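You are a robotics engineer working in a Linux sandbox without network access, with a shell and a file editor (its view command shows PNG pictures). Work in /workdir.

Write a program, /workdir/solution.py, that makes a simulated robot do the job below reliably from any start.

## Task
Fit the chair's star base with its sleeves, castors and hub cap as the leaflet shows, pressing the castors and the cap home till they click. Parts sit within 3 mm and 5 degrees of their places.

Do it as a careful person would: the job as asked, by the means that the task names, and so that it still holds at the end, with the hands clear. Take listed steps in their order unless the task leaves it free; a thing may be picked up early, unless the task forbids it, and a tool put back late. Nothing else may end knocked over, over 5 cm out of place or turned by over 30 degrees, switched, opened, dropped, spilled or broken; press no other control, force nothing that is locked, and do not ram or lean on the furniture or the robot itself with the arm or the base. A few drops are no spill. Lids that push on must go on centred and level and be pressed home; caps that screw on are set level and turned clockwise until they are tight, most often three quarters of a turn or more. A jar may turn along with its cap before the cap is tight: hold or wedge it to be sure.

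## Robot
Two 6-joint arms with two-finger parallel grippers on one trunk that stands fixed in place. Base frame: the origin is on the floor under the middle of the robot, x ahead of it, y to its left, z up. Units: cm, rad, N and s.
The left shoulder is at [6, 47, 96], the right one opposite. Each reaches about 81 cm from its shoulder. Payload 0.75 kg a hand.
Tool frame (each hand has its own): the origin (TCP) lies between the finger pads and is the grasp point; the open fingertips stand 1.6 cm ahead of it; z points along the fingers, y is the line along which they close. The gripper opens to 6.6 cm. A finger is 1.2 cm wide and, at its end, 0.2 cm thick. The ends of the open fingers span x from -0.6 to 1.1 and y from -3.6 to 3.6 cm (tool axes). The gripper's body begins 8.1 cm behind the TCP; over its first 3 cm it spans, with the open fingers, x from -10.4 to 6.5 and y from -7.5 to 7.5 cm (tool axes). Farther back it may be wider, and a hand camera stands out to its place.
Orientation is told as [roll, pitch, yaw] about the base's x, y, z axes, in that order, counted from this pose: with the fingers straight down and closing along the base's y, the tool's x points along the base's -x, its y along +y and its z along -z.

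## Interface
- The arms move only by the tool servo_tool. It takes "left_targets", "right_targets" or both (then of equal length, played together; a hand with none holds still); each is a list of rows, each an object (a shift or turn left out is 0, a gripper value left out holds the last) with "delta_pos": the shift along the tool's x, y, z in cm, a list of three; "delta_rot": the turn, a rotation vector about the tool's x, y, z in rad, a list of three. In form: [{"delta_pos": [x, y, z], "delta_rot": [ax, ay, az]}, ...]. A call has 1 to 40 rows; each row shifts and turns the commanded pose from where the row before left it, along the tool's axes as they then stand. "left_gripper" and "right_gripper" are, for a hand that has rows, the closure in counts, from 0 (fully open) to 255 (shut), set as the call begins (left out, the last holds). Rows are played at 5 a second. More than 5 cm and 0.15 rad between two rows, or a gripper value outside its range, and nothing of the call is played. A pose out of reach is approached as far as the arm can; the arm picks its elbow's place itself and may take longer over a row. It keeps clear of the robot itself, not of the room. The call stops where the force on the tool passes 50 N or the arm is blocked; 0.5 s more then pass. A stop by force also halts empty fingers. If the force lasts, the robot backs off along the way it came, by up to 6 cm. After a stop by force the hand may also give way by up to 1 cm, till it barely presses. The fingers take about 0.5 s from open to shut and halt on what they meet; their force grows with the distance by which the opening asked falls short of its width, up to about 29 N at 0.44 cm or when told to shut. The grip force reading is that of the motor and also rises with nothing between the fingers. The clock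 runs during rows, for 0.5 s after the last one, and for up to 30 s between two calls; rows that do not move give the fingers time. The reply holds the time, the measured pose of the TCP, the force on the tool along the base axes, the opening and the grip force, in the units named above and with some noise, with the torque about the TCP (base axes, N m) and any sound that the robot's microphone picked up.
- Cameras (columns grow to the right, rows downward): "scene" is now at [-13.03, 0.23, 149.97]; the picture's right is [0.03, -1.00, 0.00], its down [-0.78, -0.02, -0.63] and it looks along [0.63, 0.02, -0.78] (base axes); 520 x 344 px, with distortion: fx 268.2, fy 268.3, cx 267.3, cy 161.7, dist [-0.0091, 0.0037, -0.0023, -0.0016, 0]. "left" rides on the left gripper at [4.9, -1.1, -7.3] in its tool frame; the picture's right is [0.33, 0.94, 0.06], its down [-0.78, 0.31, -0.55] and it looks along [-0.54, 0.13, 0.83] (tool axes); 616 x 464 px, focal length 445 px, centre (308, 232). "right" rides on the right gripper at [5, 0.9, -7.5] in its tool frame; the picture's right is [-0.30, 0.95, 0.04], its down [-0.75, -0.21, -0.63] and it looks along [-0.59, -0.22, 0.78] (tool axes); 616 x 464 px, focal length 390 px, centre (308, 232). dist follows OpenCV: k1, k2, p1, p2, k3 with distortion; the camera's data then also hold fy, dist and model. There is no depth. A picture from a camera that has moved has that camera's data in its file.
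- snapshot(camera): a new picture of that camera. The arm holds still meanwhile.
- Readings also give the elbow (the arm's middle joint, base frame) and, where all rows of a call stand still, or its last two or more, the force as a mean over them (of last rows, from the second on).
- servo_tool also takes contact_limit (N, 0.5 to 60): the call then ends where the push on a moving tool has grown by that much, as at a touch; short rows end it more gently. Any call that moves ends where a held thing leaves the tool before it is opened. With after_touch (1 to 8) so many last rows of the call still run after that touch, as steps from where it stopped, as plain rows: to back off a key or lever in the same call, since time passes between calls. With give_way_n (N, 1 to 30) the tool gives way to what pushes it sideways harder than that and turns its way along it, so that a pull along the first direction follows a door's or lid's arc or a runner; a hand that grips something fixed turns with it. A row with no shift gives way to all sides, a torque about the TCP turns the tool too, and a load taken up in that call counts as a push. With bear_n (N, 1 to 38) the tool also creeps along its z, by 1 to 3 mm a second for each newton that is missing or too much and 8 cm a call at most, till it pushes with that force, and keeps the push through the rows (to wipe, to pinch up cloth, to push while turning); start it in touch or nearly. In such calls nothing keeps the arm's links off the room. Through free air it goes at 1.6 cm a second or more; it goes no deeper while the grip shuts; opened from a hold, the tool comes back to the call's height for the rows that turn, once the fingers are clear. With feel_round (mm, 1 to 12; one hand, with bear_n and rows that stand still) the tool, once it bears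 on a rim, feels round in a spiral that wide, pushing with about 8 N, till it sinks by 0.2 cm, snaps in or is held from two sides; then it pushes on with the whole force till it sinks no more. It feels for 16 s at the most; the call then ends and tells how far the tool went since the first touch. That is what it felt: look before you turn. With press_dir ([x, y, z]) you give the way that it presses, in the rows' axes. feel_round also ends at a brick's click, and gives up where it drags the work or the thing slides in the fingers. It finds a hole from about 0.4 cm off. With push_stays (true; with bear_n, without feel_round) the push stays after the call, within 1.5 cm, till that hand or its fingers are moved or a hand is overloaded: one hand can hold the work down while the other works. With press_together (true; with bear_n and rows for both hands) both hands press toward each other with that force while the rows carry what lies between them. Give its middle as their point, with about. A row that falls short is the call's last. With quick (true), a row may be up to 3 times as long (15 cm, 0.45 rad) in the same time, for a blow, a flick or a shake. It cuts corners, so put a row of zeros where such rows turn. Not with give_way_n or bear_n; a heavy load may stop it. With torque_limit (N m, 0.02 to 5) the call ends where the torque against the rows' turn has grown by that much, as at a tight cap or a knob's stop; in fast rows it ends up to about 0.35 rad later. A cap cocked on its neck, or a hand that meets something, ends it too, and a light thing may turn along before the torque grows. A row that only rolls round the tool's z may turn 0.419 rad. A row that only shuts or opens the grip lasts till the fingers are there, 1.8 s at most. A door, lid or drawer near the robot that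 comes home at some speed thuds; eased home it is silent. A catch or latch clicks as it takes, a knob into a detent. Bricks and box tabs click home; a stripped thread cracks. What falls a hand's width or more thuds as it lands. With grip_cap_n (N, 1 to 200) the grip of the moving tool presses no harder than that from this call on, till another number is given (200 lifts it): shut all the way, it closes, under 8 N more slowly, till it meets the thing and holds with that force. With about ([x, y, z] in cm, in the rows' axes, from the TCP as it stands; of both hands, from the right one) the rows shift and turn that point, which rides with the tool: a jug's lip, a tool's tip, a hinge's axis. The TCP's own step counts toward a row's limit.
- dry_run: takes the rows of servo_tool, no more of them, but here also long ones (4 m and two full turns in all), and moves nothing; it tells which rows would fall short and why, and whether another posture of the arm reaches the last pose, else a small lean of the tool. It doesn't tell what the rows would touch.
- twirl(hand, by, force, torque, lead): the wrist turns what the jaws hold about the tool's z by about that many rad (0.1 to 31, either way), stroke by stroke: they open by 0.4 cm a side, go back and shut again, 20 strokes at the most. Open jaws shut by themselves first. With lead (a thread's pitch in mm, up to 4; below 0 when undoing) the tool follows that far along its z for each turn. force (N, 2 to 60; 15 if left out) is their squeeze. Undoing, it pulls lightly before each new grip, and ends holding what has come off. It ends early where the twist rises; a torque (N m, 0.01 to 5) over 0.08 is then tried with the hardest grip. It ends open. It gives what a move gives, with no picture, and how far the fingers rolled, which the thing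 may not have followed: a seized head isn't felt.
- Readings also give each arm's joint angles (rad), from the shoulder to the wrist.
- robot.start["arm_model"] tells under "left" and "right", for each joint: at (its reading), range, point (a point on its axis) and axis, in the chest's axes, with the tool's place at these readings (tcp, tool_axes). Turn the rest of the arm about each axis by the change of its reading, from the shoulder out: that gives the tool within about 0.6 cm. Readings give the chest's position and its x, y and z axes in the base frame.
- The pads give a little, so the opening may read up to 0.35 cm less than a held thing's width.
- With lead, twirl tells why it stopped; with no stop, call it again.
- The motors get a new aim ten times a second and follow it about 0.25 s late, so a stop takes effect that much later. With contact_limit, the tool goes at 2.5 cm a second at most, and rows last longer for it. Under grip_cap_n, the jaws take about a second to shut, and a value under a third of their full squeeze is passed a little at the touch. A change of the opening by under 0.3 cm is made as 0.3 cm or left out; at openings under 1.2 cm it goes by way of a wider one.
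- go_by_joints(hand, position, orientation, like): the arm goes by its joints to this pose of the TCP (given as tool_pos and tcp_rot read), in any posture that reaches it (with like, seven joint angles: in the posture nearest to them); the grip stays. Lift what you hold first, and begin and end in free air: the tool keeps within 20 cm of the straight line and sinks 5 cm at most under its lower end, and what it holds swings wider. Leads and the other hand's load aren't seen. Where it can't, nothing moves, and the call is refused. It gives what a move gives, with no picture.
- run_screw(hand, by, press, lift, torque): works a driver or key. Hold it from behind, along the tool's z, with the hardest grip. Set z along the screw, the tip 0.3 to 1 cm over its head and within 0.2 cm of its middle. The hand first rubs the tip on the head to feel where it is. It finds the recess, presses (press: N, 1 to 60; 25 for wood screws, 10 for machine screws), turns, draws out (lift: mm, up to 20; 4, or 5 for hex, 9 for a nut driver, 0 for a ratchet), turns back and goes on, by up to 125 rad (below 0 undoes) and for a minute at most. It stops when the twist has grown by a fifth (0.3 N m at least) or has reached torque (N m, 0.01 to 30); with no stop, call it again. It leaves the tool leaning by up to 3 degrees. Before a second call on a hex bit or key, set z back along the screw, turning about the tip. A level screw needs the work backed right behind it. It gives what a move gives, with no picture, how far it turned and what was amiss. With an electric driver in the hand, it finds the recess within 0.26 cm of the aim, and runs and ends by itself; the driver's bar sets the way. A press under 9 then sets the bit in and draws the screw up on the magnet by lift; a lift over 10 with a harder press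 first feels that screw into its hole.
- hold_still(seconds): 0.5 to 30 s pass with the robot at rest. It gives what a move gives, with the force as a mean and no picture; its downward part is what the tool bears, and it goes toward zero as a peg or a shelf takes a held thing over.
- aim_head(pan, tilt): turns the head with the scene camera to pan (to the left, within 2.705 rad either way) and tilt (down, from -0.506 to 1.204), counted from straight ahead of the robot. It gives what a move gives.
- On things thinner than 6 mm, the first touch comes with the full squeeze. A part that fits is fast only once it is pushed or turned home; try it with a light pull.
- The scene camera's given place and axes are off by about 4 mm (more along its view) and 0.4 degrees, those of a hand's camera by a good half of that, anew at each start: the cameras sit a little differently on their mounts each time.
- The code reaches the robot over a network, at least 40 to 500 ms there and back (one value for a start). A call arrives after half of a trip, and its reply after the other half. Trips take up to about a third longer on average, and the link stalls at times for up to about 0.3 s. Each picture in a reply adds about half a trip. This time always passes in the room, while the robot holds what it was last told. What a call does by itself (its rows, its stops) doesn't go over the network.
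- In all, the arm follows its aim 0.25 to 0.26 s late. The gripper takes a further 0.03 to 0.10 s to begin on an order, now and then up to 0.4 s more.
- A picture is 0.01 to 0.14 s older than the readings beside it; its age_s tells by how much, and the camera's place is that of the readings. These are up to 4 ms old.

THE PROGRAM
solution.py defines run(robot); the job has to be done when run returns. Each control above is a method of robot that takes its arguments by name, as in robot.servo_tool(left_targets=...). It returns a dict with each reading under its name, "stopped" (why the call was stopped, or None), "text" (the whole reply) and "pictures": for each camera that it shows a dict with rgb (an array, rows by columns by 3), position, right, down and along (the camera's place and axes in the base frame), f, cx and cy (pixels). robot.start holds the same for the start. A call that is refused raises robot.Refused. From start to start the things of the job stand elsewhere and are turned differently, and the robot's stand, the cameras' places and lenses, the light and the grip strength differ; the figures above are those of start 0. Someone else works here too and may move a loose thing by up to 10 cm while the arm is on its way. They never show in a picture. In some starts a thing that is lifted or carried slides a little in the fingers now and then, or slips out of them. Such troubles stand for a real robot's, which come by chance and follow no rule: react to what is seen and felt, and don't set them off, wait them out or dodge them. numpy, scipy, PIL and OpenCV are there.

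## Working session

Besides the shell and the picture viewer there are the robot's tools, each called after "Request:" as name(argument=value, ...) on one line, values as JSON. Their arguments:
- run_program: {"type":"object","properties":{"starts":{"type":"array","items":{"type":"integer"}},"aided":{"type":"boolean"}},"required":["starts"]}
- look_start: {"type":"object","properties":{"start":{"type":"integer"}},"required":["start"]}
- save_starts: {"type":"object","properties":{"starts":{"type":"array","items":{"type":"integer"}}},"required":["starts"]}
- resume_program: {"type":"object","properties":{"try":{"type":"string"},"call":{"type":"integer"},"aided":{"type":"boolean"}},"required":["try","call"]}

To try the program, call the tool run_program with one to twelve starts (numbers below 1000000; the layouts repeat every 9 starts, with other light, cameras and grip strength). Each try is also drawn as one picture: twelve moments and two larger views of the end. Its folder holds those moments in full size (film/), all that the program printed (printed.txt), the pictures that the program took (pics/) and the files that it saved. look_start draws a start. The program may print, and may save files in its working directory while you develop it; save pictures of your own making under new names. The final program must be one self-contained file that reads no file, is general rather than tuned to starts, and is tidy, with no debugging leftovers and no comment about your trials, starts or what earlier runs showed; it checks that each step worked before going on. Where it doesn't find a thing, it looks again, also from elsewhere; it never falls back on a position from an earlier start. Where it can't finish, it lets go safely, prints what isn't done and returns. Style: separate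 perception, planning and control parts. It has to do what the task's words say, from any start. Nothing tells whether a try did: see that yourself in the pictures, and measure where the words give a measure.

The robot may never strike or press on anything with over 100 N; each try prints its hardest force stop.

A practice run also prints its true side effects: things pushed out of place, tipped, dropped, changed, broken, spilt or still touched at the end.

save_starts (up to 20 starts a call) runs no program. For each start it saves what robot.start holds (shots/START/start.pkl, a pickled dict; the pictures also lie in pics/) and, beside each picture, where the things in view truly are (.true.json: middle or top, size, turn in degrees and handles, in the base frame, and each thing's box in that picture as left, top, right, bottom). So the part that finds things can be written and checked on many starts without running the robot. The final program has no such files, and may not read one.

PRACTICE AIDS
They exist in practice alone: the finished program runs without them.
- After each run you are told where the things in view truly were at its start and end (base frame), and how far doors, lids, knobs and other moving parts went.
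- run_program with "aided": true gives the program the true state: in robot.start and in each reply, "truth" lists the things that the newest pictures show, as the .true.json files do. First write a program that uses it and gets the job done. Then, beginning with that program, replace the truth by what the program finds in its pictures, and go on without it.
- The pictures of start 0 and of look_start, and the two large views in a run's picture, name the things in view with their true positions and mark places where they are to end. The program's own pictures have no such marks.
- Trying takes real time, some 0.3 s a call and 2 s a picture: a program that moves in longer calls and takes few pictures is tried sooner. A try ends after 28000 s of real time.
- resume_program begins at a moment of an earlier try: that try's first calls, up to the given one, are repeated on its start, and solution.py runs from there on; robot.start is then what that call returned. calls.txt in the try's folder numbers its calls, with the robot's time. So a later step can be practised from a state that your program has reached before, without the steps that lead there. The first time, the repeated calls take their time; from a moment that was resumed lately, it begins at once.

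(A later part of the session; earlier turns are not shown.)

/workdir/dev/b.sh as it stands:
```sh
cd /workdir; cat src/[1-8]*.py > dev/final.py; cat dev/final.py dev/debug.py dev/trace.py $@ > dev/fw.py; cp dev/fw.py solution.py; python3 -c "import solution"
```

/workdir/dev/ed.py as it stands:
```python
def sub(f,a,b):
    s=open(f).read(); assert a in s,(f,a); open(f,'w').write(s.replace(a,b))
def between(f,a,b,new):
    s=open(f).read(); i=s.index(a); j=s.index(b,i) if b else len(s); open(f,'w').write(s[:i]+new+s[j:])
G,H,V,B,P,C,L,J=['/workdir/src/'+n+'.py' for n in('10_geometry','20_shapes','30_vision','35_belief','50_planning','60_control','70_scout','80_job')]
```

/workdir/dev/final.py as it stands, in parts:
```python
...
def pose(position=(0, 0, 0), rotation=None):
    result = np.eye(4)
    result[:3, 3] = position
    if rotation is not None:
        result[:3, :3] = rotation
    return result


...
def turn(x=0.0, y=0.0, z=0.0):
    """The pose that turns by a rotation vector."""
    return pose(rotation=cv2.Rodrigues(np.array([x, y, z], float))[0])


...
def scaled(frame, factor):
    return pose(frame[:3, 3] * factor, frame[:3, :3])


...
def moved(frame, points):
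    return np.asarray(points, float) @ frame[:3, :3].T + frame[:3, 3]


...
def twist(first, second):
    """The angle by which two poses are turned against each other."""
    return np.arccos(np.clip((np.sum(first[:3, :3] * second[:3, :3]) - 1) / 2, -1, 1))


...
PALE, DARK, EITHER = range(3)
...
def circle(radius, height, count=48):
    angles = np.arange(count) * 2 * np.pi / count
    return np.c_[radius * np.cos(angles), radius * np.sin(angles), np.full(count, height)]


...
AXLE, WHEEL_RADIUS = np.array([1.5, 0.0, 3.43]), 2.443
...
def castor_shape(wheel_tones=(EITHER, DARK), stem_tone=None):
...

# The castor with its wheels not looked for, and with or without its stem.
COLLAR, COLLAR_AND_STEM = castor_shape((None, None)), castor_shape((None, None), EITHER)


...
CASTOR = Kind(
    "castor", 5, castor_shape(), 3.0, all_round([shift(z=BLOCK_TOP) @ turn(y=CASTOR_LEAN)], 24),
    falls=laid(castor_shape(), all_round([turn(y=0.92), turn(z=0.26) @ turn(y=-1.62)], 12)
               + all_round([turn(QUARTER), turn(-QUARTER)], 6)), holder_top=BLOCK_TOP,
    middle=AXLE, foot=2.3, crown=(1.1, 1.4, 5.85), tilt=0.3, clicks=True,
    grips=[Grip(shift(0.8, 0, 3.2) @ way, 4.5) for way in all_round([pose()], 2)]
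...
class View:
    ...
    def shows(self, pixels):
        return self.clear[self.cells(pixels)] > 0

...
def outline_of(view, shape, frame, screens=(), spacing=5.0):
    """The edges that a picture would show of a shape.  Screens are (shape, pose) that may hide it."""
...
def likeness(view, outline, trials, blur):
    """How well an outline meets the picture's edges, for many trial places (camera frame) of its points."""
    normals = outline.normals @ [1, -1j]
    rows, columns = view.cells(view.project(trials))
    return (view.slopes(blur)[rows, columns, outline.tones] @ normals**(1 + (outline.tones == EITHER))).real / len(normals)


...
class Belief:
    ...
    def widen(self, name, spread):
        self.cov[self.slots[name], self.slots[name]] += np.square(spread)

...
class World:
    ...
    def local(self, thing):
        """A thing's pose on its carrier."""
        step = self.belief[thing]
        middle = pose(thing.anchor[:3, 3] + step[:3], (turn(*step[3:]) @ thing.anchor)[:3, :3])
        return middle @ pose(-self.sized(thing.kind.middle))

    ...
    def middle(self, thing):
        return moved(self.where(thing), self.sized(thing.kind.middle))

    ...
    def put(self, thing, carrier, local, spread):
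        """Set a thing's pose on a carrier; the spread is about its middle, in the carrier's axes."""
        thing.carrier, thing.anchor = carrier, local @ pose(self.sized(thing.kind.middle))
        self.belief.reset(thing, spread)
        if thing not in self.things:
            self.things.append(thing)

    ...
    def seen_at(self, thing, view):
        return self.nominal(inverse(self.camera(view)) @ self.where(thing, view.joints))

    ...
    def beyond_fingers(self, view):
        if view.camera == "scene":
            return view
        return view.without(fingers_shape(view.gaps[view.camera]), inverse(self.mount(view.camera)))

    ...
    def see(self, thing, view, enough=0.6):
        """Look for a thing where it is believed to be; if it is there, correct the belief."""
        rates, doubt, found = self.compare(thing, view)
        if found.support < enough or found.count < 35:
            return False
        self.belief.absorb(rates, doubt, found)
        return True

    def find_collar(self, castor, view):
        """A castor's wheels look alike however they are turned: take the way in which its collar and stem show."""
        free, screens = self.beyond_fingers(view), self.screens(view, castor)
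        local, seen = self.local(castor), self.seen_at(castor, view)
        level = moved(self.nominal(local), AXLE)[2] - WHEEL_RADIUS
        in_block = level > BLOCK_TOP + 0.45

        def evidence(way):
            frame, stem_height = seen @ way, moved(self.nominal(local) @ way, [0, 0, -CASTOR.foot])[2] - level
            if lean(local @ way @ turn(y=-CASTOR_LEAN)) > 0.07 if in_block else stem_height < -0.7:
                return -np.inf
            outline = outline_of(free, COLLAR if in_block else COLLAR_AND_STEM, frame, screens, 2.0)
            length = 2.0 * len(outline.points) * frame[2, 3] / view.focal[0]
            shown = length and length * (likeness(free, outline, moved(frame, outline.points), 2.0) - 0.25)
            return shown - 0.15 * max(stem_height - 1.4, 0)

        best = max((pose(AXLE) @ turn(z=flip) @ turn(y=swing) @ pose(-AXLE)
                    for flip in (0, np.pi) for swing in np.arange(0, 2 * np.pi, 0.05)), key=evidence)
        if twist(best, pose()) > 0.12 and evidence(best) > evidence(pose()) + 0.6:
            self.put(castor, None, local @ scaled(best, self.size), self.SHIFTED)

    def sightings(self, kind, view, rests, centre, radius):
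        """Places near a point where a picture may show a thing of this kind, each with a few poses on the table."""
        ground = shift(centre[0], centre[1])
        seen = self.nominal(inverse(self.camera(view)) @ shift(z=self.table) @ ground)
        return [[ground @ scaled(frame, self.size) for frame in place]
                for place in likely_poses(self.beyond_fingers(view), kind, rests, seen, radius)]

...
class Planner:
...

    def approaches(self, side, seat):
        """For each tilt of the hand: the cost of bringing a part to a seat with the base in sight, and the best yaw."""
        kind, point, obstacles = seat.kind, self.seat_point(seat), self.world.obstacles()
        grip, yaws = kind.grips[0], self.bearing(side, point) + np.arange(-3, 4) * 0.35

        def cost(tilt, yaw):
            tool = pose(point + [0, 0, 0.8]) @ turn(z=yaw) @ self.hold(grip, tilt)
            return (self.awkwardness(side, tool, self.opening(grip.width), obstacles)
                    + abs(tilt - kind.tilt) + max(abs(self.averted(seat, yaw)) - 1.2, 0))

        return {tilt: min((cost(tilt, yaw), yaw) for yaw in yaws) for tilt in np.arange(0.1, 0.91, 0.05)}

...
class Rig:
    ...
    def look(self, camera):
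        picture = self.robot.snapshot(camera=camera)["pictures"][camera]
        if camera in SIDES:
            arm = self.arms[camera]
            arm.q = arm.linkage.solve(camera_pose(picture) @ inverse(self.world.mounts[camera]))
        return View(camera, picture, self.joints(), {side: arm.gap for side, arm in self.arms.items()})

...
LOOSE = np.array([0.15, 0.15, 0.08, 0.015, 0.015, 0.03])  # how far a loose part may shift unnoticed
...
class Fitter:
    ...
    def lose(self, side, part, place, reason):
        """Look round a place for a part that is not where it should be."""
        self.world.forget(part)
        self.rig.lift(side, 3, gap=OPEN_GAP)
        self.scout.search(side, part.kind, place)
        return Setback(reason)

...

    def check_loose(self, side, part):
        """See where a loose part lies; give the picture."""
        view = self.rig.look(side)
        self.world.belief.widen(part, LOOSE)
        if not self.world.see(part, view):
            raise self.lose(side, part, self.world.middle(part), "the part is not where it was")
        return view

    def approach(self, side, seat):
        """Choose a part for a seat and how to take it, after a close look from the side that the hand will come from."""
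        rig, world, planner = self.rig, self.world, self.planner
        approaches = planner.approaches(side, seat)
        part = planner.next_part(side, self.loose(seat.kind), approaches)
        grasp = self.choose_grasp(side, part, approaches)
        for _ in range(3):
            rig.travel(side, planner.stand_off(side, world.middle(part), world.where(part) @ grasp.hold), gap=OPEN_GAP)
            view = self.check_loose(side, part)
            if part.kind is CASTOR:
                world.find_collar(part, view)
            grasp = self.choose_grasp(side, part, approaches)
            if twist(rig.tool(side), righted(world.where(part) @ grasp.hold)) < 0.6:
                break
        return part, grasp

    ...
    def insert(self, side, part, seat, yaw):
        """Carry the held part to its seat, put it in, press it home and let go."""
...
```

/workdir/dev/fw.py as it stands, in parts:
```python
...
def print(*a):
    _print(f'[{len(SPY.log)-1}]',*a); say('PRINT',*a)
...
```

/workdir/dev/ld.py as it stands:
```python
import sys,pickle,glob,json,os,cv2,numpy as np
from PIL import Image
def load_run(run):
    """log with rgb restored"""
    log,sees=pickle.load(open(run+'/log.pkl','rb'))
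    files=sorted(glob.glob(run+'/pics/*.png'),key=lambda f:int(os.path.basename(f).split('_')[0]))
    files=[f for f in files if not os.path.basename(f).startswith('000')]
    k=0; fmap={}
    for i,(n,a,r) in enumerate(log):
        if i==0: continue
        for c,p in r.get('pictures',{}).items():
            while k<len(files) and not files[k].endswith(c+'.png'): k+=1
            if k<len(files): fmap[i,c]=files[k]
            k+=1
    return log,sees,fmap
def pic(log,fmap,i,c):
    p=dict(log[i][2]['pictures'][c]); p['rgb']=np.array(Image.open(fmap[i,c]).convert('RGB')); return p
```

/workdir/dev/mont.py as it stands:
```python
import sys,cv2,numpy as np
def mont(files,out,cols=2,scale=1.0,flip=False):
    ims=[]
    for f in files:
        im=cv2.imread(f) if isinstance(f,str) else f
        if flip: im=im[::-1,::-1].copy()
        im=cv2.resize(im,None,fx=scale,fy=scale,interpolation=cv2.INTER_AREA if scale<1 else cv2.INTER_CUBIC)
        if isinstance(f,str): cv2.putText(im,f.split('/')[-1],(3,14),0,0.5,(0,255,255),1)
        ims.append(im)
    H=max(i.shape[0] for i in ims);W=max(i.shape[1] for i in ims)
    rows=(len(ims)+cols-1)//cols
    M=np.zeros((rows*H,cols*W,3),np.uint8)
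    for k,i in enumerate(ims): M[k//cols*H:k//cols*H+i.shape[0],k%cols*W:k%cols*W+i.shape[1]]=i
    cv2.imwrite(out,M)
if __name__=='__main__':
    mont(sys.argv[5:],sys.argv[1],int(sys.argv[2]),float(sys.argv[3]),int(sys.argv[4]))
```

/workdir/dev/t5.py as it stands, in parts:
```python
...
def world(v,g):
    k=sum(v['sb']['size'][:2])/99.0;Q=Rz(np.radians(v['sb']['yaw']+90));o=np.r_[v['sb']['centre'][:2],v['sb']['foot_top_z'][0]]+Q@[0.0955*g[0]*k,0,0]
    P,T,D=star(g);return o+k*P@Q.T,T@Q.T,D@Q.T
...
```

View /workdir/tmp/m1.png

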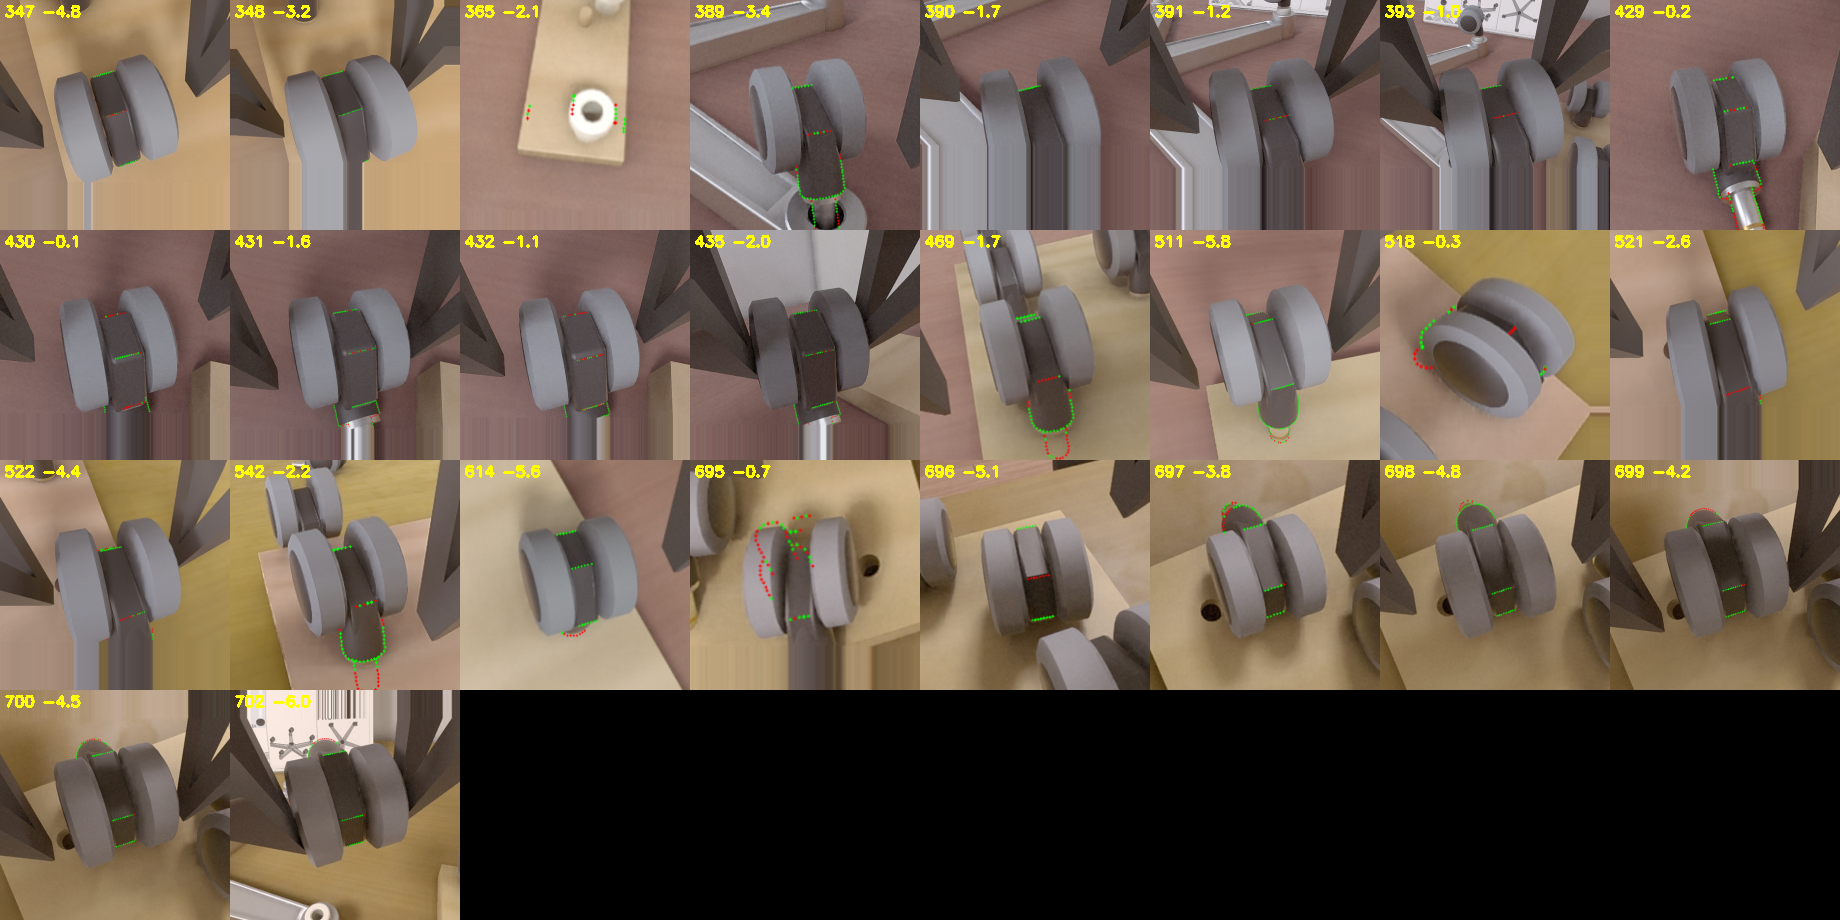

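```bash
cd /workdir && python3 - <<'E'
import sys; sys.path.insert(0,'dev')
from ed import *
between(B,"    def find_collar","    def sightings",'''    def find_collar(self, castor, view):
        """A castor's wheels look alike however it is turned about them: take the way in which its body shows."""
        free, screens, seen = self.beyond_fingers(view), self.screens(view, castor), self.seen_at(castor, view)

        def evidence(way):
            outline = outline_of(free, CASTOR_BODY, seen @ way, screens, 2.0)
            length = 2.0 * len(outline.points) * seen[2, 3] / view.focal[0]
            return length and length * (likeness(free, outline, moved(seen @ way, outline.points), 2.0) - 0.22)

        best = max((pose(AXLE) @ turn(z=flip) @ turn(y=swing) @ pose(-AXLE)
                    for flip in (0, np.pi) for swing in np.arange(0, 2 * np.pi, 0.05)), key=evidence)
        if twist(best, pose()) > 0.12 and evidence(best) > evidence(pose()) + 0.6:
            self.put(castor, None, self.local(castor) @ scaled(best, self.size), self.SHIFTED)
            self.see(castor, view)

''')
sub(H,'''# The castor with its wheels not looked for, and with or without its stem.
COLLAR, COLLAR_AND_STEM = castor_shape((None, None)), castor_shape((None, None), EITHER)
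''','''CASTOR_BODY = castor_shape((None, None), EITHER)  # with all but the wheels looked for
''')
between(J,"    def check_loose","    def approach",'''    def check_loose(self, side, part):
        """See where and how a loose part lies."""
        view = self.rig.look(side)
        self.world.belief.widen(part, LOOSE)
        if not self.world.see(part, view):
            raise self.lose(side, part, self.world.middle(part), "the part is not where it was")
        if part.kind is CASTOR:
            self.world.find_collar(part, view)

''')
sub(J,'''            view = self.check_loose(side, part)
            if part.kind is CASTOR:
                world.find_collar(part, view)
''','''            self.check_loose(side, part)
''')
E
cat dev/trace.py; cat > tmp/st.py <<'E'
import sys; sys.path.insert(0,'/workdir/dev')
from ld import *
import collections
S=collections.defaultdict(list)
for run in sorted(glob.glob('/workdir/runs/'+sys.argv[1])):
    log,sees,fmap=load_run(run)
    for s in sees:
        if s['support']>.5 and s['count']>35: S[s.get('kind'),s.get('carrier'),'near' if s['frame'][2,3]<15 else 'mid' if s['frame'][2,3]<24 else 'far'].append(s['support'])
for k in sorted(S,key=str): print(k,len(S[k]),np.percentile(S[k],[0,2,10,25,50,75]).round(2))
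E
python3 tmp/st.py '02[01]*'
```

```text
# ---- tracing
def wrap(cls,name,after=None,before=None):
    f=getattr(cls,name)
    def g(s,*a,**k):
        if before: before(s,*a,**k)
        t=time.process_time(); r=f(s,*a,**k); CPU[name]=CPU.get(name,0)+time.process_time()-t
        if after: after(s,r,*a,**k)
        return r
    setattr(cls,name,g)
CPU={}
NAMES={'sleeve':'castor sleeve','castor':'twin castor','cap':'hub cap','base':'star base'}
def _see(w,ok,th,view,*a):
    s=SPY.sees[-1]; s['kind']=th.kind.name; s['ok']=ok; W=w.where(th,view.joints); ex=''
    s['carrier']='hand' if th.carrier in SIDES else 'table' if th.carrier is None else 'base'
    if th.carrier is not None: L=w.local(th); ex=f'local {L[:3,3]} up {np.degrees(np.arcsin(L[:2,2]))}'
    if th.carrier is None and lean(W)>.2: ex=f'up {W[:3,2]}'
    if ok or s['support']>.55 or not DISC: say('   see',th.kind.name,s['carrier'],view.camera,'ok' if ok else 'NO',round(s['support'],2),s['count'],'step',s['step'][:3],np.degrees(s['step'][3:]).round(1),'at',W[:3,3],'yaw %.1f'%np.degrees(heading(W[:,0])),ex)
wrap(World,'see',_see)
DISC=[]
wrap(Scout,'glance',lambda *a: DISC.clear(),lambda s,*a: (DISC.append(1),say('GLANCE',a[0],[k.name for k in a[1]],np.array(a[2]),*a[3:])))
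wrap(World,'see_fingers',lambda w,r,v: say('   fingers',round(SPY.sees[-1]['support'],2),w.belief['mount',v.camera][:3]))
def _call(rig,r,control,**k):
    e=extra(r)
    if r['stopped'] or e: say('  !!',control,r['stopped'] or '',*e)
wrap(Rig,'call',_call)
def _follow(rig,r,paths,push=0.0,**k):
    for s,p in paths.items():
        a=rig.arms[s]; SPY.moves.append(np.r_[len(SPY.log)-1,s=='left',len(paths),push,a.linkage.overhang(a.q),a.way,a.linkage.solve(a.aim)-a.q,rig.readings_for(s,p[-1])-a.q,a.q])
        T=rig.tool(s); g=p[-1]; say('  ',s,len(p),'to',g[:3,3].round(1),'err',T[:3,3]-g[:3,3],'rot %.1f'%np.degrees(np.linalg.norm(step_between(g,T)[3:])),f'push {push}' if push else '','F',np.round(r.get(s+'_mean force',r[s+'_wrist_force'])),'gap',rig.arms[s].gap)
wrap(Rig,'follow',_follow)
def _grasp(p,g,side,part,ap):
    W=p.world.where(part); txt=''
    if g.hold is not None:
        T=W@g.hold; txt='hold tilt %.0f hand lean %.0f facing %.0f width %.1f'%(np.degrees(np.pi-lean(g.hold)),np.degrees(np.arcsin(-T[2,0])),np.degrees(wrapped(heading(T[:,1])-np.pi/2)),g.grip.width)
        txt+=' seat yaw %.0f'%np.degrees(g.yaw) if g.stopover is None else f' STOPOVER {g.stopover[0][:3,3]} up {g.stopover[0][:3,2]}'
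    say('GRASP',part.kind.name,p.world.middle(part),'up',W[:3,2],'cost %.2f'%g.cost,txt)
wrap(Planner,'grasp',_grasp)
def _collar0(w,c,v): w._was=w.local(c)
def _collar(w,r,c,v):
    if twist(w._was,w.local(c))>0.01: say('COLLAR turned by %.0f'%np.degrees(twist(w._was,w.local(c))),'up',w.local(c)[:3,2])
wrap(World,'find_collar',_collar,_collar0)
wrap(Planner,'working_pose',lambda p,f: say('WORKING',f[:3,3],np.degrees(heading(f[:,0])),'hub',p.world.middle(p.world.base),'size',p.world.size,[(t.kind.name,p.world.middle(t).round(1).tolist()) for t in p.world.things]))
wrap(Planner,'turning_hold',lambda p,h,side,*a: say('HOLD',side,'tilt %.0f'%np.degrees(np.pi-lean(h))))
wrap(Fitter,'height_over',lambda f,h,part,seat: say('HEIGHT %.2f'%h,seat.name,'tip',(moved(f.world.where(part,f.rig.joints()),[0,0,-part.kind.foot*f.world.size])-f.planner.seat_point(seat))[:2]))
wrap(Fitter,'make_sure',lambda f,r,side,part,seat,*a: say('HOME',seat.name,f.world.local(part)[:3,3]-f.world.sized(seat.point),'lean %.1f'%np.degrees(lean(f.world.local(part)))))
wrap(Fitter,'turn_base',None,lambda f,*a: say('TURN',*a))
wrap(Fitter,'drag_base',lambda f,r,legs,goal: say('MISS',f.world.local(f.world.base)[:2,3]-goal[:2,3],'%.1f'%np.degrees(step_between(goal,f.world.local(f.world.base))[5])))
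wrap(World,'sightings'); wrap(Rig,'look')
KINDS={k.name:k for k in (BASE,SLEEVE,CASTOR,CAP,RACK,BLOCK)}
class _P(pickle.Pickler):
    def persistent_id(s,o):
        if isinstance(o,Kind): return 'kind '+o.name
        if isinstance(o,Spy): return 'robot'
        if isinstance(o,type) and globals().get(o.__name__) is o and o.__module__==__name__: return 'class '+o.__name__
class _U(pickle.Unpickler):
    def persistent_load(s,i): return SPY if i=='robot' else KINDS[i[5:]] if i.startswith('kind') else globals()[i[6:]]
def checkpoint(f,*a):
    try:
        with open(f'ck_{len(SPY.log)-1}.pkl','wb') as h: _P(h).dump((f,a))
    except Exception as e: print('no checkpoint',e)
def restore(path): return _U(open(path,'rb')).load()
wrap(Fitter,'fit',None,checkpoint); wrap(Fitter,'turn_base',None,checkpoint); wrap(Fitter,'insert',None,checkpoint)
_run=run
def run(robot):
    spied(robot,_run); say('cpu',{k:round(v) for k,v in CPU.items() if v>2})
('base', 'table', 'far') 643 [0.65 0.76 0.84 0.89 0.94 0.97]
('base', 'table', 'mid') 30 [0.68 0.69 0.74 0.81 0.84 0.89]
('base', 'table', 'near') 14 [0.79 0.8  0.83 0.87 0.92 0.94]
('block', 'table', 'far') 12 [0.87 0.88 0.9  0.93 1.   1.  ]
('cap', 'base', 'mid') 16 [0.86 0.87 0.87 0.88 0.91 0.96]
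('cap', 'hand', 'near') 38 [0.81 0.82 0.88 0.94 0.96 0.98]
('cap', 'table', 'far') 23 [0.51 0.51 0.53 0.54 0.89 0.98]
('cap', 'table', 'mid') 9 [0.95 0.95 0.95 0.96 0.97 0.98]
('cap', 'table', 'near') 18 [0.93 0.93 0.94 0.95 0.97 0.98]
('castor', 'base', 'mid') 43 [0.9  0.9  0.91 0.92 0.94 0.95]
('castor', 'hand', 'near') 183 [0.52 0.64 0.72 0.79 0.85 0.9 ]
('castor', 'table', 'far') 173 [0.5  0.51 0.53 0.57 0.8  0.91]
('castor', 'table', 'mid') 59 [0.5  0.5  0.65 0.84 0.91 0.93]
('castor', 'table', 'near') 101 [0.56 0.6  0.77 0.83 0.88 0.92]
('rack', 'table', 'far') 3 [1. 1. 1. 1. 1. 1.]
('sleeve', 'base', 'far') 4 [0.88 0.89 0.9  0.93 0.97 0.99]
('sleeve', 'base', 'mid') 49 [0.83 0.84 0.87 0.9  0.93 0.96]
('sleeve', 'hand', 'near') 215 [0.69 0.76 0.83 0.9  0.95 0.98]
('sleeve', 'table', 'far') 70 [0.53 0.62 0.84 0.9  0.94 0.97]
('sleeve', 'table', 'mid') 56 [0.82 0.83 0.91 0.93 0.96 0.99]
('sleeve', 'table', 'near') 114 [0.66 0.81 0.87 0.9  0.95 0.97]
(None, None, 'far') 134 [0.5  0.51 0.53 0.58 0.83 0.93]
(None, None, 'mid') 2 [0.51 0.51 0.54 0.6  0.69 0.79]
(None, None, 'near') 88 [0.81 0.85 0.88 0.91 0.93 0.95]
```

```bash
cd /workdir && bash dev/b.sh && cat > tmp/low.py <<'E'
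import sys; sys.path.insert(0,'/workdir/dev')
from ld import *
from mont import mont
L=[]
for run in sorted(glob.glob('/workdir/runs/'+sys.argv[1])):
    log,sees,fmap=load_run(run); M=[]
    for s in sees:
        if s.get('kind')==sys.argv[2] and s['frame'][2,3]<float(sys.argv[3]) and s['support']>.3: M.append((s['support'],run[-12:],s['call'],[f for (j,c),f in fmap.items() if j==s['call']][0],s))
    L+=sorted(M,key=lambda m:m[0])[:2]
ims=[]
for su,run,c,f,s in sorted(L,key=lambda m:m[0])[:12]:
    im=cv2.resize(cv2.imread(f),None,fx=3,fy=3,interpolation=cv2.INTER_CUBIC); P=(s['pixels']+.5)*3-.5
    for p in P: cv2.circle(im,tuple(np.rint(p).astype(int).tolist()),2,(0,0,255),-1)
    h=int(np.ptp(P,axis=0).max()*1.5); im=cv2.resize(cv2.getRectSubPix(im,(h,h),tuple(map(float,(P.min(0)+P.max(0))/2))),(440,440),interpolation=cv2.INTER_AREA)[::-1,::-1].copy()
    cv2.putText(im,f'{run} {c} {su:.2f}',(4,20),0,.6,(0,255,255),2); ims.append(im)
mont(ims,'/workdir/tmp/m1.png',4,1.0)
E
python3 tmp/low.py '02[0-3]*' sleeve 15
```

```text
(no output)
```

View /workdir/tmp/m1.png

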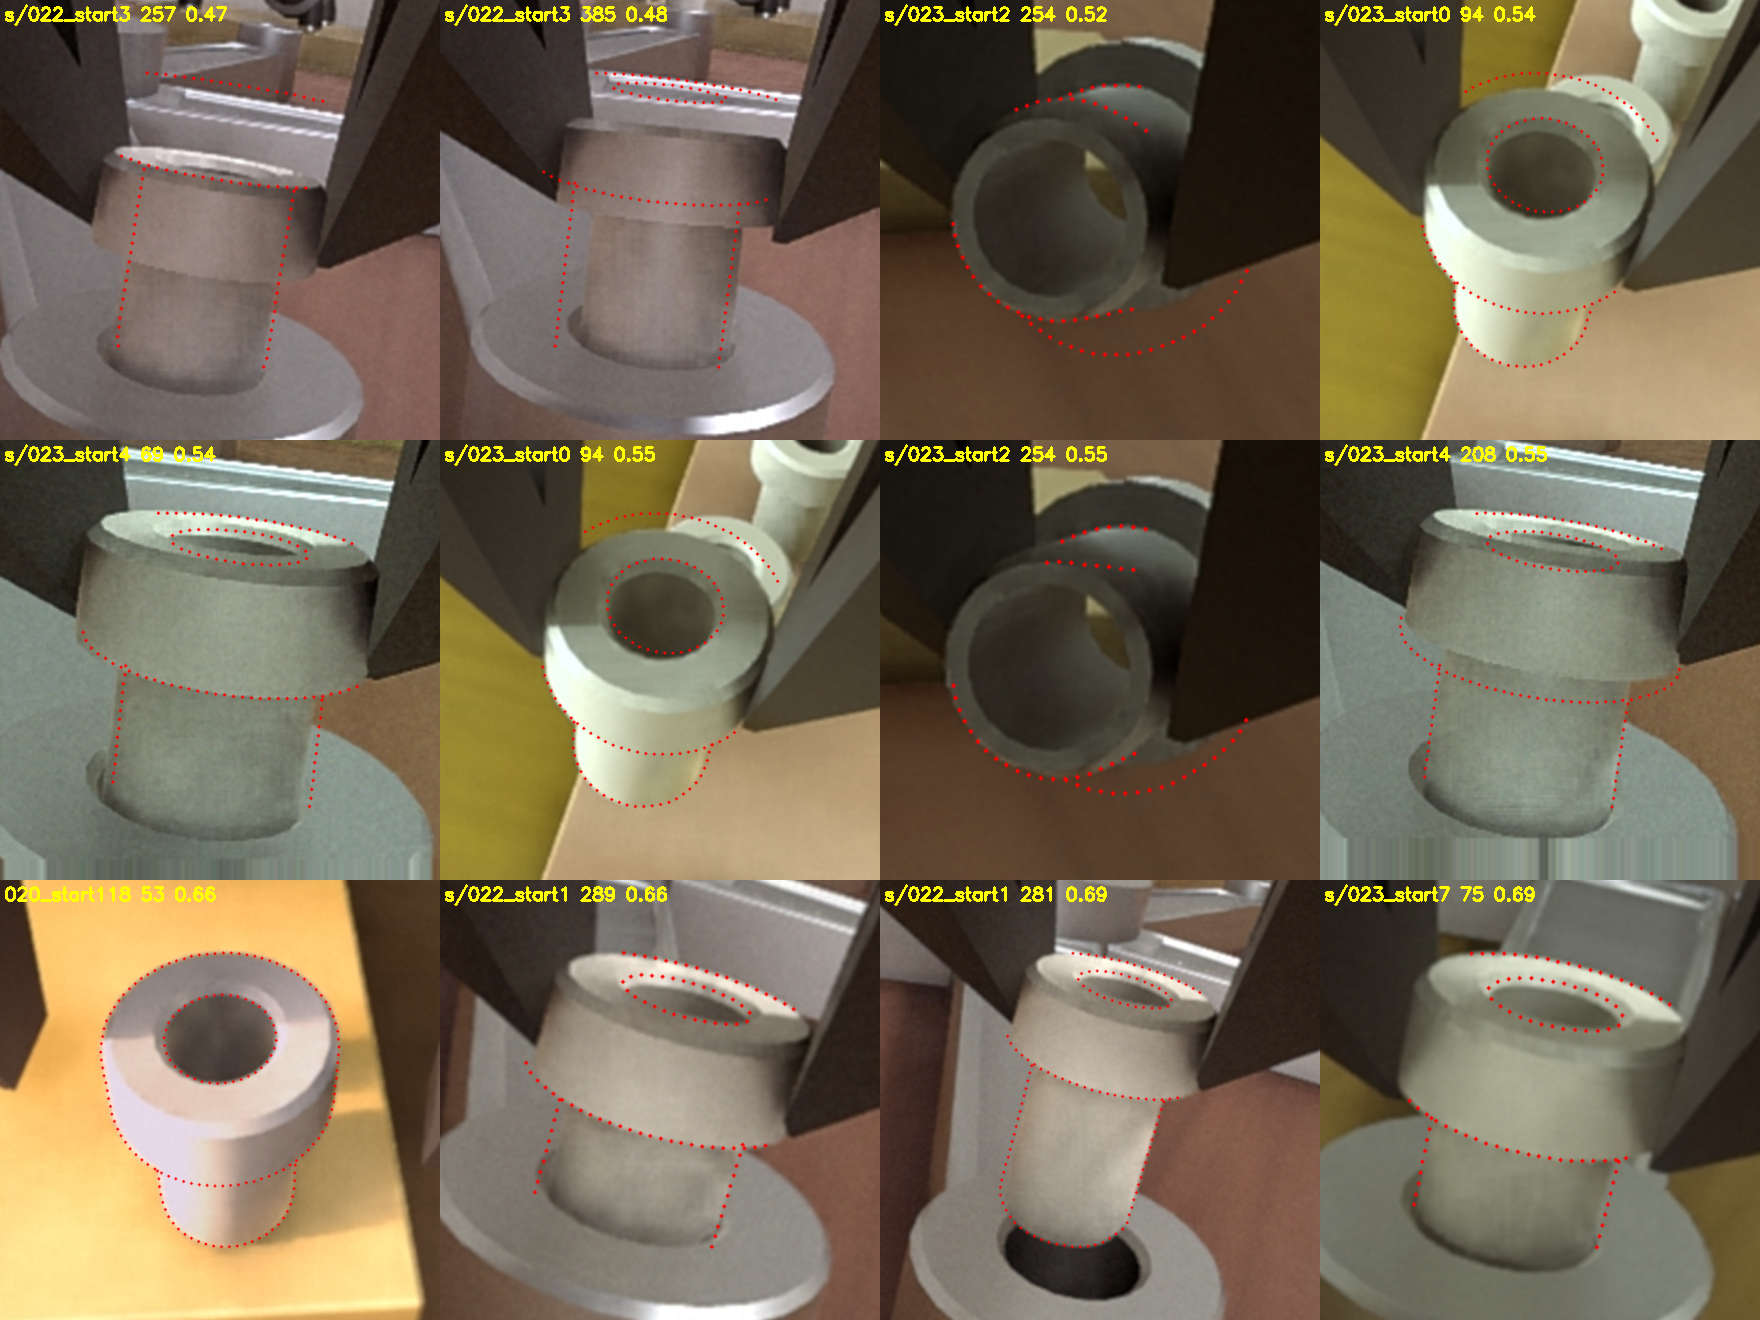

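Request:
run_program(starts=[126,127,128,129,130,131,132,133,134])

```text
start 126: the program ran to its end; ended at 817 s after 426 calls; force stops 0; side effects: none; picture: runs/024_start126/film.png
truly, at the start (base frame, cm): star base middle [61.0, 17.1, 76.5], turned -92.0 degrees; castor sleeve middle [42.6, 50.1, 76.6], turned -95.0 degrees; castor sleeve middle [47.9, 50.7, 76.6], turned -87.0 degrees; castor sleeve middle [52.4, 50.6, 76.6], turned -90.0 degrees; castor sleeve middle [56.4, 49.7, 76.6], turned -101.0 degrees; castor sleeve middle [64.5, 50.3, 76.6], turned -84.0 degrees; twin castor middle [47.6, -25.4, 78.5], turned 2.0 degrees; twin castor middle [48.0, -34.8, 78.5], turned 2.0 degrees; twin castor middle [57.3, -25.0, 78.5], turned 2.0 degrees; twin castor middle [57.7, -34.4, 78.5], turned 2.0 degrees; twin castor middle [67.1, -24.7, 78.5], turned 2.0 degrees; hub cap middle [40.2, 62.0, 75.1], turned 100.0 degrees
truly, at the end (base frame, cm): star base middle [56.8, 7.9, 76.5], turned -79.0 degrees; castor sleeve middle [56.1, -15.4, 77.4], turned 34.0 degrees; castor sleeve middle [80.7, -1.7, 77.4], turned 83.0 degrees; twin castor middle [73.8, 25.9, 80.9], turned 176.0 degrees; twin castor middle [46.8, 27.9, 80.9], turned -115.0 degrees; twin castor middle [57.4, -14.6, 80.9], turned 32.0 degrees; twin castor middle [80.3, -0.3, 80.9], turned 104.0 degrees; twin castor middle [36.3, 5.0, 80.9], turned 59.0 degrees; hub cap middle [59.0, 8.3, 79.4], turned 153.0 degrees
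[426] All parts are fitted.

start 127: the program ran to its end; ended at 833 s after 421 calls; force stops 0; side effects: none; picture: runs/024_start127/film.png
truly, at the start (base frame, cm): star base middle [53.3, 0.7, 76.1], turned -89.0 degrees; castor sleeve middle [30.2, 37.1, 76.3], turned -73.0 degrees; castor sleeve middle [38.7, 36.6, 76.3], turned -106.0 degrees; castor sleeve middle [42.5, 36.0, 76.3], turned -102.0 degrees; castor sleeve middle [46.5, 36.5, 76.3], turned -82.0 degrees; castor sleeve middle [53.0, 35.9, 76.3], turned -72.0 degrees; twin castor middle [35.0, -36.2, 78.2], turned 0.0 degrees; twin castor middle [35.1, -45.9, 78.2], turned 0.0 degrees; twin castor middle [45.0, -36.2, 78.2], turned 0.0 degrees; twin castor middle [45.1, -45.8, 78.2], turned 0.0 degrees; twin castor middle [55.1, -36.1, 78.2], turned 0.0 degrees; hub cap middle [38.4, 51.4, 74.6], turned 106.0 degrees
truly, at the end (base frame, cm): star base middle [48.8, 1.7, 76.1], turned -90.0 degrees; castor sleeve middle [71.1, -12.8, 77.1], turned 109.0 degrees; twin castor middle [69.6, 16.2, 80.6], turned 179.0 degrees; twin castor middle [43.1, 23.7, 80.6], turned -111.0 degrees; twin castor middle [44.8, -20.8, 80.6], turned 35.0 degrees; twin castor middle [70.6, -11.3, 80.6], turned 107.0 degrees; twin castor middle [27.2, 3.2, 80.6], turned 67.0 degrees; hub cap middle [51.2, 1.7, 79.1], turned -27.0 degrees
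[421] All parts are fitted.

start 128: the program ran to its end; ended at 900 s after 442 calls; force stops 0; side effects: none; picture: runs/024_start128/film.png
truly, at the start (base frame, cm): star base middle [52.1, 8.3, 77.4], turned -86.0 degrees; castor sleeve middle [29.1, 41.6, 77.5], turned -74.0 degrees; castor sleeve middle [36.2, 39.6, 77.5], turned -81.0 degrees; castor sleeve middle [42.3, 40.0, 77.5], turned -69.0 degrees; castor sleeve middle [45.7, 41.9, 77.5], turned -94.0 degrees; castor sleeve middle [52.8, 45.0, 77.5], turned -78.0 degrees; twin castor middle [41.6, -32.7, 79.4], turned 6.0 degrees; twin castor middle [42.5, -41.9, 79.4], turned 6.0 degrees; twin castor middle [51.2, -31.7, 79.4], turned 6.0 degrees; twin castor middle [52.2, -40.9, 79.4], turned 6.0 degrees; twin castor middle [60.8, -30.7, 79.4], turned 6.0 degrees; hub cap middle [29.8, 49.5, 75.9], turned 99.0 degrees
truly, at the end (base frame, cm): star base middle [49.3, 6.9, 77.4], turned -76.0 degrees; castor sleeve middle [73.5, -1.4, 78.3], turned 103.0 degrees; twin castor middle [65.2, 25.7, 81.7], turned -180.0 degrees; twin castor middle [38.3, 26.2, 81.7], turned -111.0 degrees; twin castor middle [51.0, -15.3, 81.7], turned 36.0 degrees; twin castor middle [73.0, 0.0, 81.7], turned 108.0 degrees; twin castor middle [29.1, 3.1, 81.7], turned 66.0 degrees; hub cap middle [51.5, 7.5, 80.2], turned 91.0 degrees
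[442] All parts are fitted.

start 129: the program ran to its end; ended at 792 s after 424 calls; force stops 0; side effects: none; picture: runs/024_start129/film.png
truly, at the start (base frame, cm): star base middle [53.2, 1.2, 76.0], turned -97.0 degrees; castor sleeve middle [42.4, 36.7, 76.1], turned -86.0 degrees; castor sleeve middle [47.1, 33.4, 76.1], turned -102.0 degrees; castor sleeve middle [51.2, 33.2, 76.1], turned -81.0 degrees; castor sleeve middle [57.8, 32.9, 76.1], turned -92.0 degrees; castor sleeve middle [62.2, 35.4, 76.1], turned -102.0 degrees; twin castor middle [37.0, -38.5, 77.9], turned -5.0 degrees; twin castor middle [36.2, -47.5, 77.9], turned -5.0 degrees; twin castor middle [46.3, -39.4, 77.9], turned -5.0 degrees; twin castor middle [45.5, -48.4, 77.9], turned -5.0 degrees; twin castor middle [55.7, -40.3, 77.9], turned -5.0 degrees; hub cap middle [51.6, 40.7, 74.6], turned 96.0 degrees
truly, at the end (base frame, cm): star base middle [49.1, 0.5, 76.0], turned -91.0 degrees; castor sleeve middle [44.0, -21.4, 76.9], turned 35.0 degrees; castor sleeve middle [69.7, -13.3, 76.9], turned 107.0 degrees; twin castor middle [68.6, 13.8, 80.2], turned 178.0 degrees; twin castor middle [43.8, 21.1, 80.2], turned -114.0 degrees; twin castor middle [45.2, -20.6, 80.2], turned 33.0 degrees; twin castor middle [69.4, -11.9, 80.2], turned 105.0 degrees; twin castor middle [28.9, 2.0, 80.2], turned 66.0 degrees; hub cap middle [51.3, 0.4, 78.7], turned 126.0 degrees
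[424] All parts are fitted.

start 130: the program ran to its end; ended at 848 s after 406 calls; force stops 0; side effects: none; picture: runs/024_start130/film.png
truly, at the start (base frame, cm): star base middle [51.3, -3.2, 76.1], turned -85.0 degrees; castor sleeve middle [34.9, 35.9, 76.3], turned -103.0 degrees; castor sleeve middle [39.6, 35.8, 76.3], turned -104.0 degrees; castor sleeve middle [45.1, 35.3, 76.3], turned -106.0 degrees; castor sleeve middle [53.0, 33.7, 76.3], turned -89.0 degrees; castor sleeve middle [58.5, 32.6, 76.3], turned -92.0 degrees; twin castor middle [32.3, -39.9, 78.1], turned -5.0 degrees; twin castor middle [31.6, -49.1, 78.1], turned -5.0 degrees; twin castor middle [41.8, -40.7, 78.1], turned -5.0 degrees; twin castor middle [41.1, -49.9, 78.1], turned -5.0 degrees; twin castor middle [51.4, -41.6, 78.1], turned -5.0 degrees; hub cap middle [52.5, 39.3, 74.7], turned 68.0 degrees
truly, at the end (base frame, cm): star base middle [47.2, 1.1, 76.1], turned -90.0 degrees; castor sleeve middle [68.4, -12.6, 77.0], turned 110.0 degrees; twin castor middle [66.8, 14.9, 80.4], turned 180.0 degrees; twin castor middle [41.5, 22.0, 80.4], turned -112.0 degrees; twin castor middle [43.4, -20.3, 80.4], turned 36.0 degrees; twin castor middle [67.9, -11.2, 80.4], turned 108.0 degrees; twin castor middle [26.6, 2.4, 80.4], turned 67.0 degrees; hub cap middle [49.4, 1.1, 78.9], turned 80.0 degrees
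[406] All parts are fitted.

start 131: the program ran to its end; ended at 958 s after 451 calls; force stops 0; side effects: none; picture: runs/024_start131/film.png
truly, at the start (base frame, cm): star base middle [49.3, -4.1, 76.2], turned -96.0 degrees; castor sleeve middle [33.0, 33.6, 76.4], turned -101.0 degrees; castor sleeve middle [40.2, 33.1, 76.4], turned -85.0 degrees; castor sleeve middle [45.8, 37.0, 76.4], turned -86.0 degrees; castor sleeve middle [52.8, 34.6, 76.4], turned -74.0 degrees; castor sleeve middle [58.1, 33.3, 76.4], turned -81.0 degrees; twin castor middle [34.4, -38.9, 78.3], turned -2.0 degrees; twin castor middle [34.0, -48.4, 78.3], turned -2.0 degrees; twin castor middle [44.3, -39.3, 78.3], turned -2.0 degrees; twin castor middle [43.9, -48.9, 78.3], turned -2.0 degrees; twin castor middle [54.2, -39.7, 78.3], turned -2.0 degrees; hub cap middle [58.1, 47.2, 74.8], turned 110.0 degrees
truly, at the end (base frame, cm): star base middle [45.1, -0.5, 76.2], turned -91.0 degrees; castor sleeve middle [39.3, -23.5, 77.2], turned 34.0 degrees; castor sleeve middle [66.7, -15.4, 77.2], turned 119.0 degrees; twin castor middle [65.9, 13.3, 80.7], turned 177.0 degrees; twin castor middle [39.9, 21.4, 80.7], turned -113.0 degrees; twin castor middle [40.5, -22.7, 80.7], turned 34.0 degrees; twin castor middle [66.3, -13.9, 80.7], turned 106.0 degrees; twin castor middle [24.4, 0.8, 80.7], turned 29.0 degrees; hub cap middle [47.4, -0.6, 79.2], turned 61.0 degrees
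[451] All parts are fitted.

start 132: the program ran to its end; ended at 958 s after 418 calls; force stops 0; side effects: none; picture: runs/024_start132/film.png
truly, at the start (base frame, cm): star base middle [53.4, -1.7, 76.2], turned -89.0 degrees; castor sleeve middle [35.0, 32.2, 76.4], turned -104.0 degrees; castor sleeve middle [41.5, 34.2, 76.4], turned -83.0 degrees; castor sleeve middle [45.7, 36.5, 76.4], turned -70.0 degrees; castor sleeve middle [51.9, 36.4, 76.4], turned -82.0 degrees; castor sleeve middle [56.9, 37.1, 76.4], turned -75.0 degrees; twin castor middle [43.7, -39.7, 78.4], turned 5.0 degrees; twin castor middle [44.6, -49.4, 78.4], turned 5.0 degrees; twin castor middle [53.8, -38.8, 78.4], turned 5.0 degrees; twin castor middle [54.6, -48.5, 78.4], turned 5.0 degrees; twin castor middle [63.9, -37.9, 78.4], turned 5.0 degrees; hub cap middle [53.5, 45.3, 74.7], turned 55.0 degrees
truly, at the end (base frame, cm): star base middle [49.2, 1.1, 76.2], turned -90.0 degrees; castor sleeve middle [71.6, -13.5, 77.2], turned 107.0 degrees; twin castor middle [43.4, 23.4, 80.8], turned -117.0 degrees; twin castor middle [70.2, 15.6, 80.8], turned 178.0 degrees; twin castor middle [71.1, -12.1, 80.8], turned 106.0 degrees; twin castor middle [45.1, -21.6, 80.8], turned 33.0 degrees; twin castor middle [27.4, 2.7, 80.8], turned 68.0 degrees; hub cap middle [51.6, 1.1, 79.2], turned 9.0 degrees
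[418] All parts are fitted.

start 133: the program ran to its end; ended at 843 s after 436 calls; force stops 0; side effects: none; picture: runs/024_start133/film.png
truly, at the start (base frame, cm): star base middle [59.3, 11.0, 76.1], turned -91.0 degrees; castor sleeve middle [44.6, 43.8, 76.3], turned -110.0 degrees; castor sleeve middle [49.7, 44.3, 76.3], turned -89.0 degrees; castor sleeve middle [56.0, 44.0, 76.3], turned -88.0 degrees; castor sleeve middle [64.2, 44.7, 76.3], turned -91.0 degrees; twin castor middle [45.1, -29.0, 78.2], turned -3.0 degrees; twin castor middle [44.6, -38.4, 78.2], turned -3.0 degrees; twin castor middle [54.8, -29.6, 78.2], turned -3.0 degrees; twin castor middle [54.3, -38.9, 78.2], turned -3.0 degrees; twin castor middle [64.6, -30.1, 78.2], turned -3.0 degrees; hub cap middle [68.3, 52.0, 74.7], turned 136.0 degrees
truly, at the end (base frame, cm): star base middle [54.9, 7.4, 76.1], turned -79.0 degrees; castor sleeve middle [78.8, -2.4, 77.1], turned 105.0 degrees; twin castor middle [72.0, 25.4, 80.5], turned 176.0 degrees; twin castor middle [45.0, 27.5, 80.5], turned -113.0 degrees; twin castor middle [55.4, -15.1, 80.5], turned 32.0 degrees; twin castor middle [78.4, -0.9, 80.5], turned 106.0 degrees; twin castor middle [34.3, 4.7, 80.5], turned 60.0 degrees; hub cap middle [57.1, 7.9, 79.0], turned 97.0 degrees
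[436] All parts are fitted.

start 134: the program ran to its end; ended at 992 s after 425 calls; force stops 0; side effects: none; picture: runs/024_start134/film.png
truly, at the start (base frame, cm): star base middle [53.4, 12.5, 75.9], turned -92.0 degrees; castor sleeve middle [33.6, 47.1, 76.0], turned -84.0 degrees; castor sleeve middle [40.4, 46.5, 76.0], turned -87.0 degrees; castor sleeve middle [45.5, 46.6, 76.0], turned -100.0 degrees; castor sleeve middle [49.5, 46.4, 76.0], turned -91.0 degrees; castor sleeve middle [55.9, 46.8, 76.0], turned -82.0 degrees; twin castor middle [35.7, -29.0, 77.9], turned -1.0 degrees; twin castor middle [35.5, -38.5, 77.9], turned -1.0 degrees; twin castor middle [45.5, -29.2, 77.9], turned -1.0 degrees; twin castor middle [45.4, -38.7, 77.9], turned -1.0 degrees; twin castor middle [55.4, -29.4, 77.9], turned -1.0 degrees; hub cap middle [47.1, 58.3, 74.4], turned 100.0 degrees
truly, at the end (base frame, cm): star base middle [49.5, 7.6, 75.9], turned -76.0 degrees; castor sleeve middle [74.2, -0.9, 76.8], turned 85.0 degrees; twin castor middle [65.8, 26.8, 80.3], turned 180.0 degrees; twin castor middle [38.3, 27.3, 80.3], turned -113.0 degrees; twin castor middle [51.3, -15.1, 80.3], turned 36.0 degrees; twin castor middle [73.8, 0.5, 80.3], turned 108.0 degrees; twin castor middle [28.9, 3.7, 80.3], turned 66.0 degrees; hub cap middle [51.8, 8.2, 78.8], turned 42.0 degrees
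[425] All parts are fitted.
```

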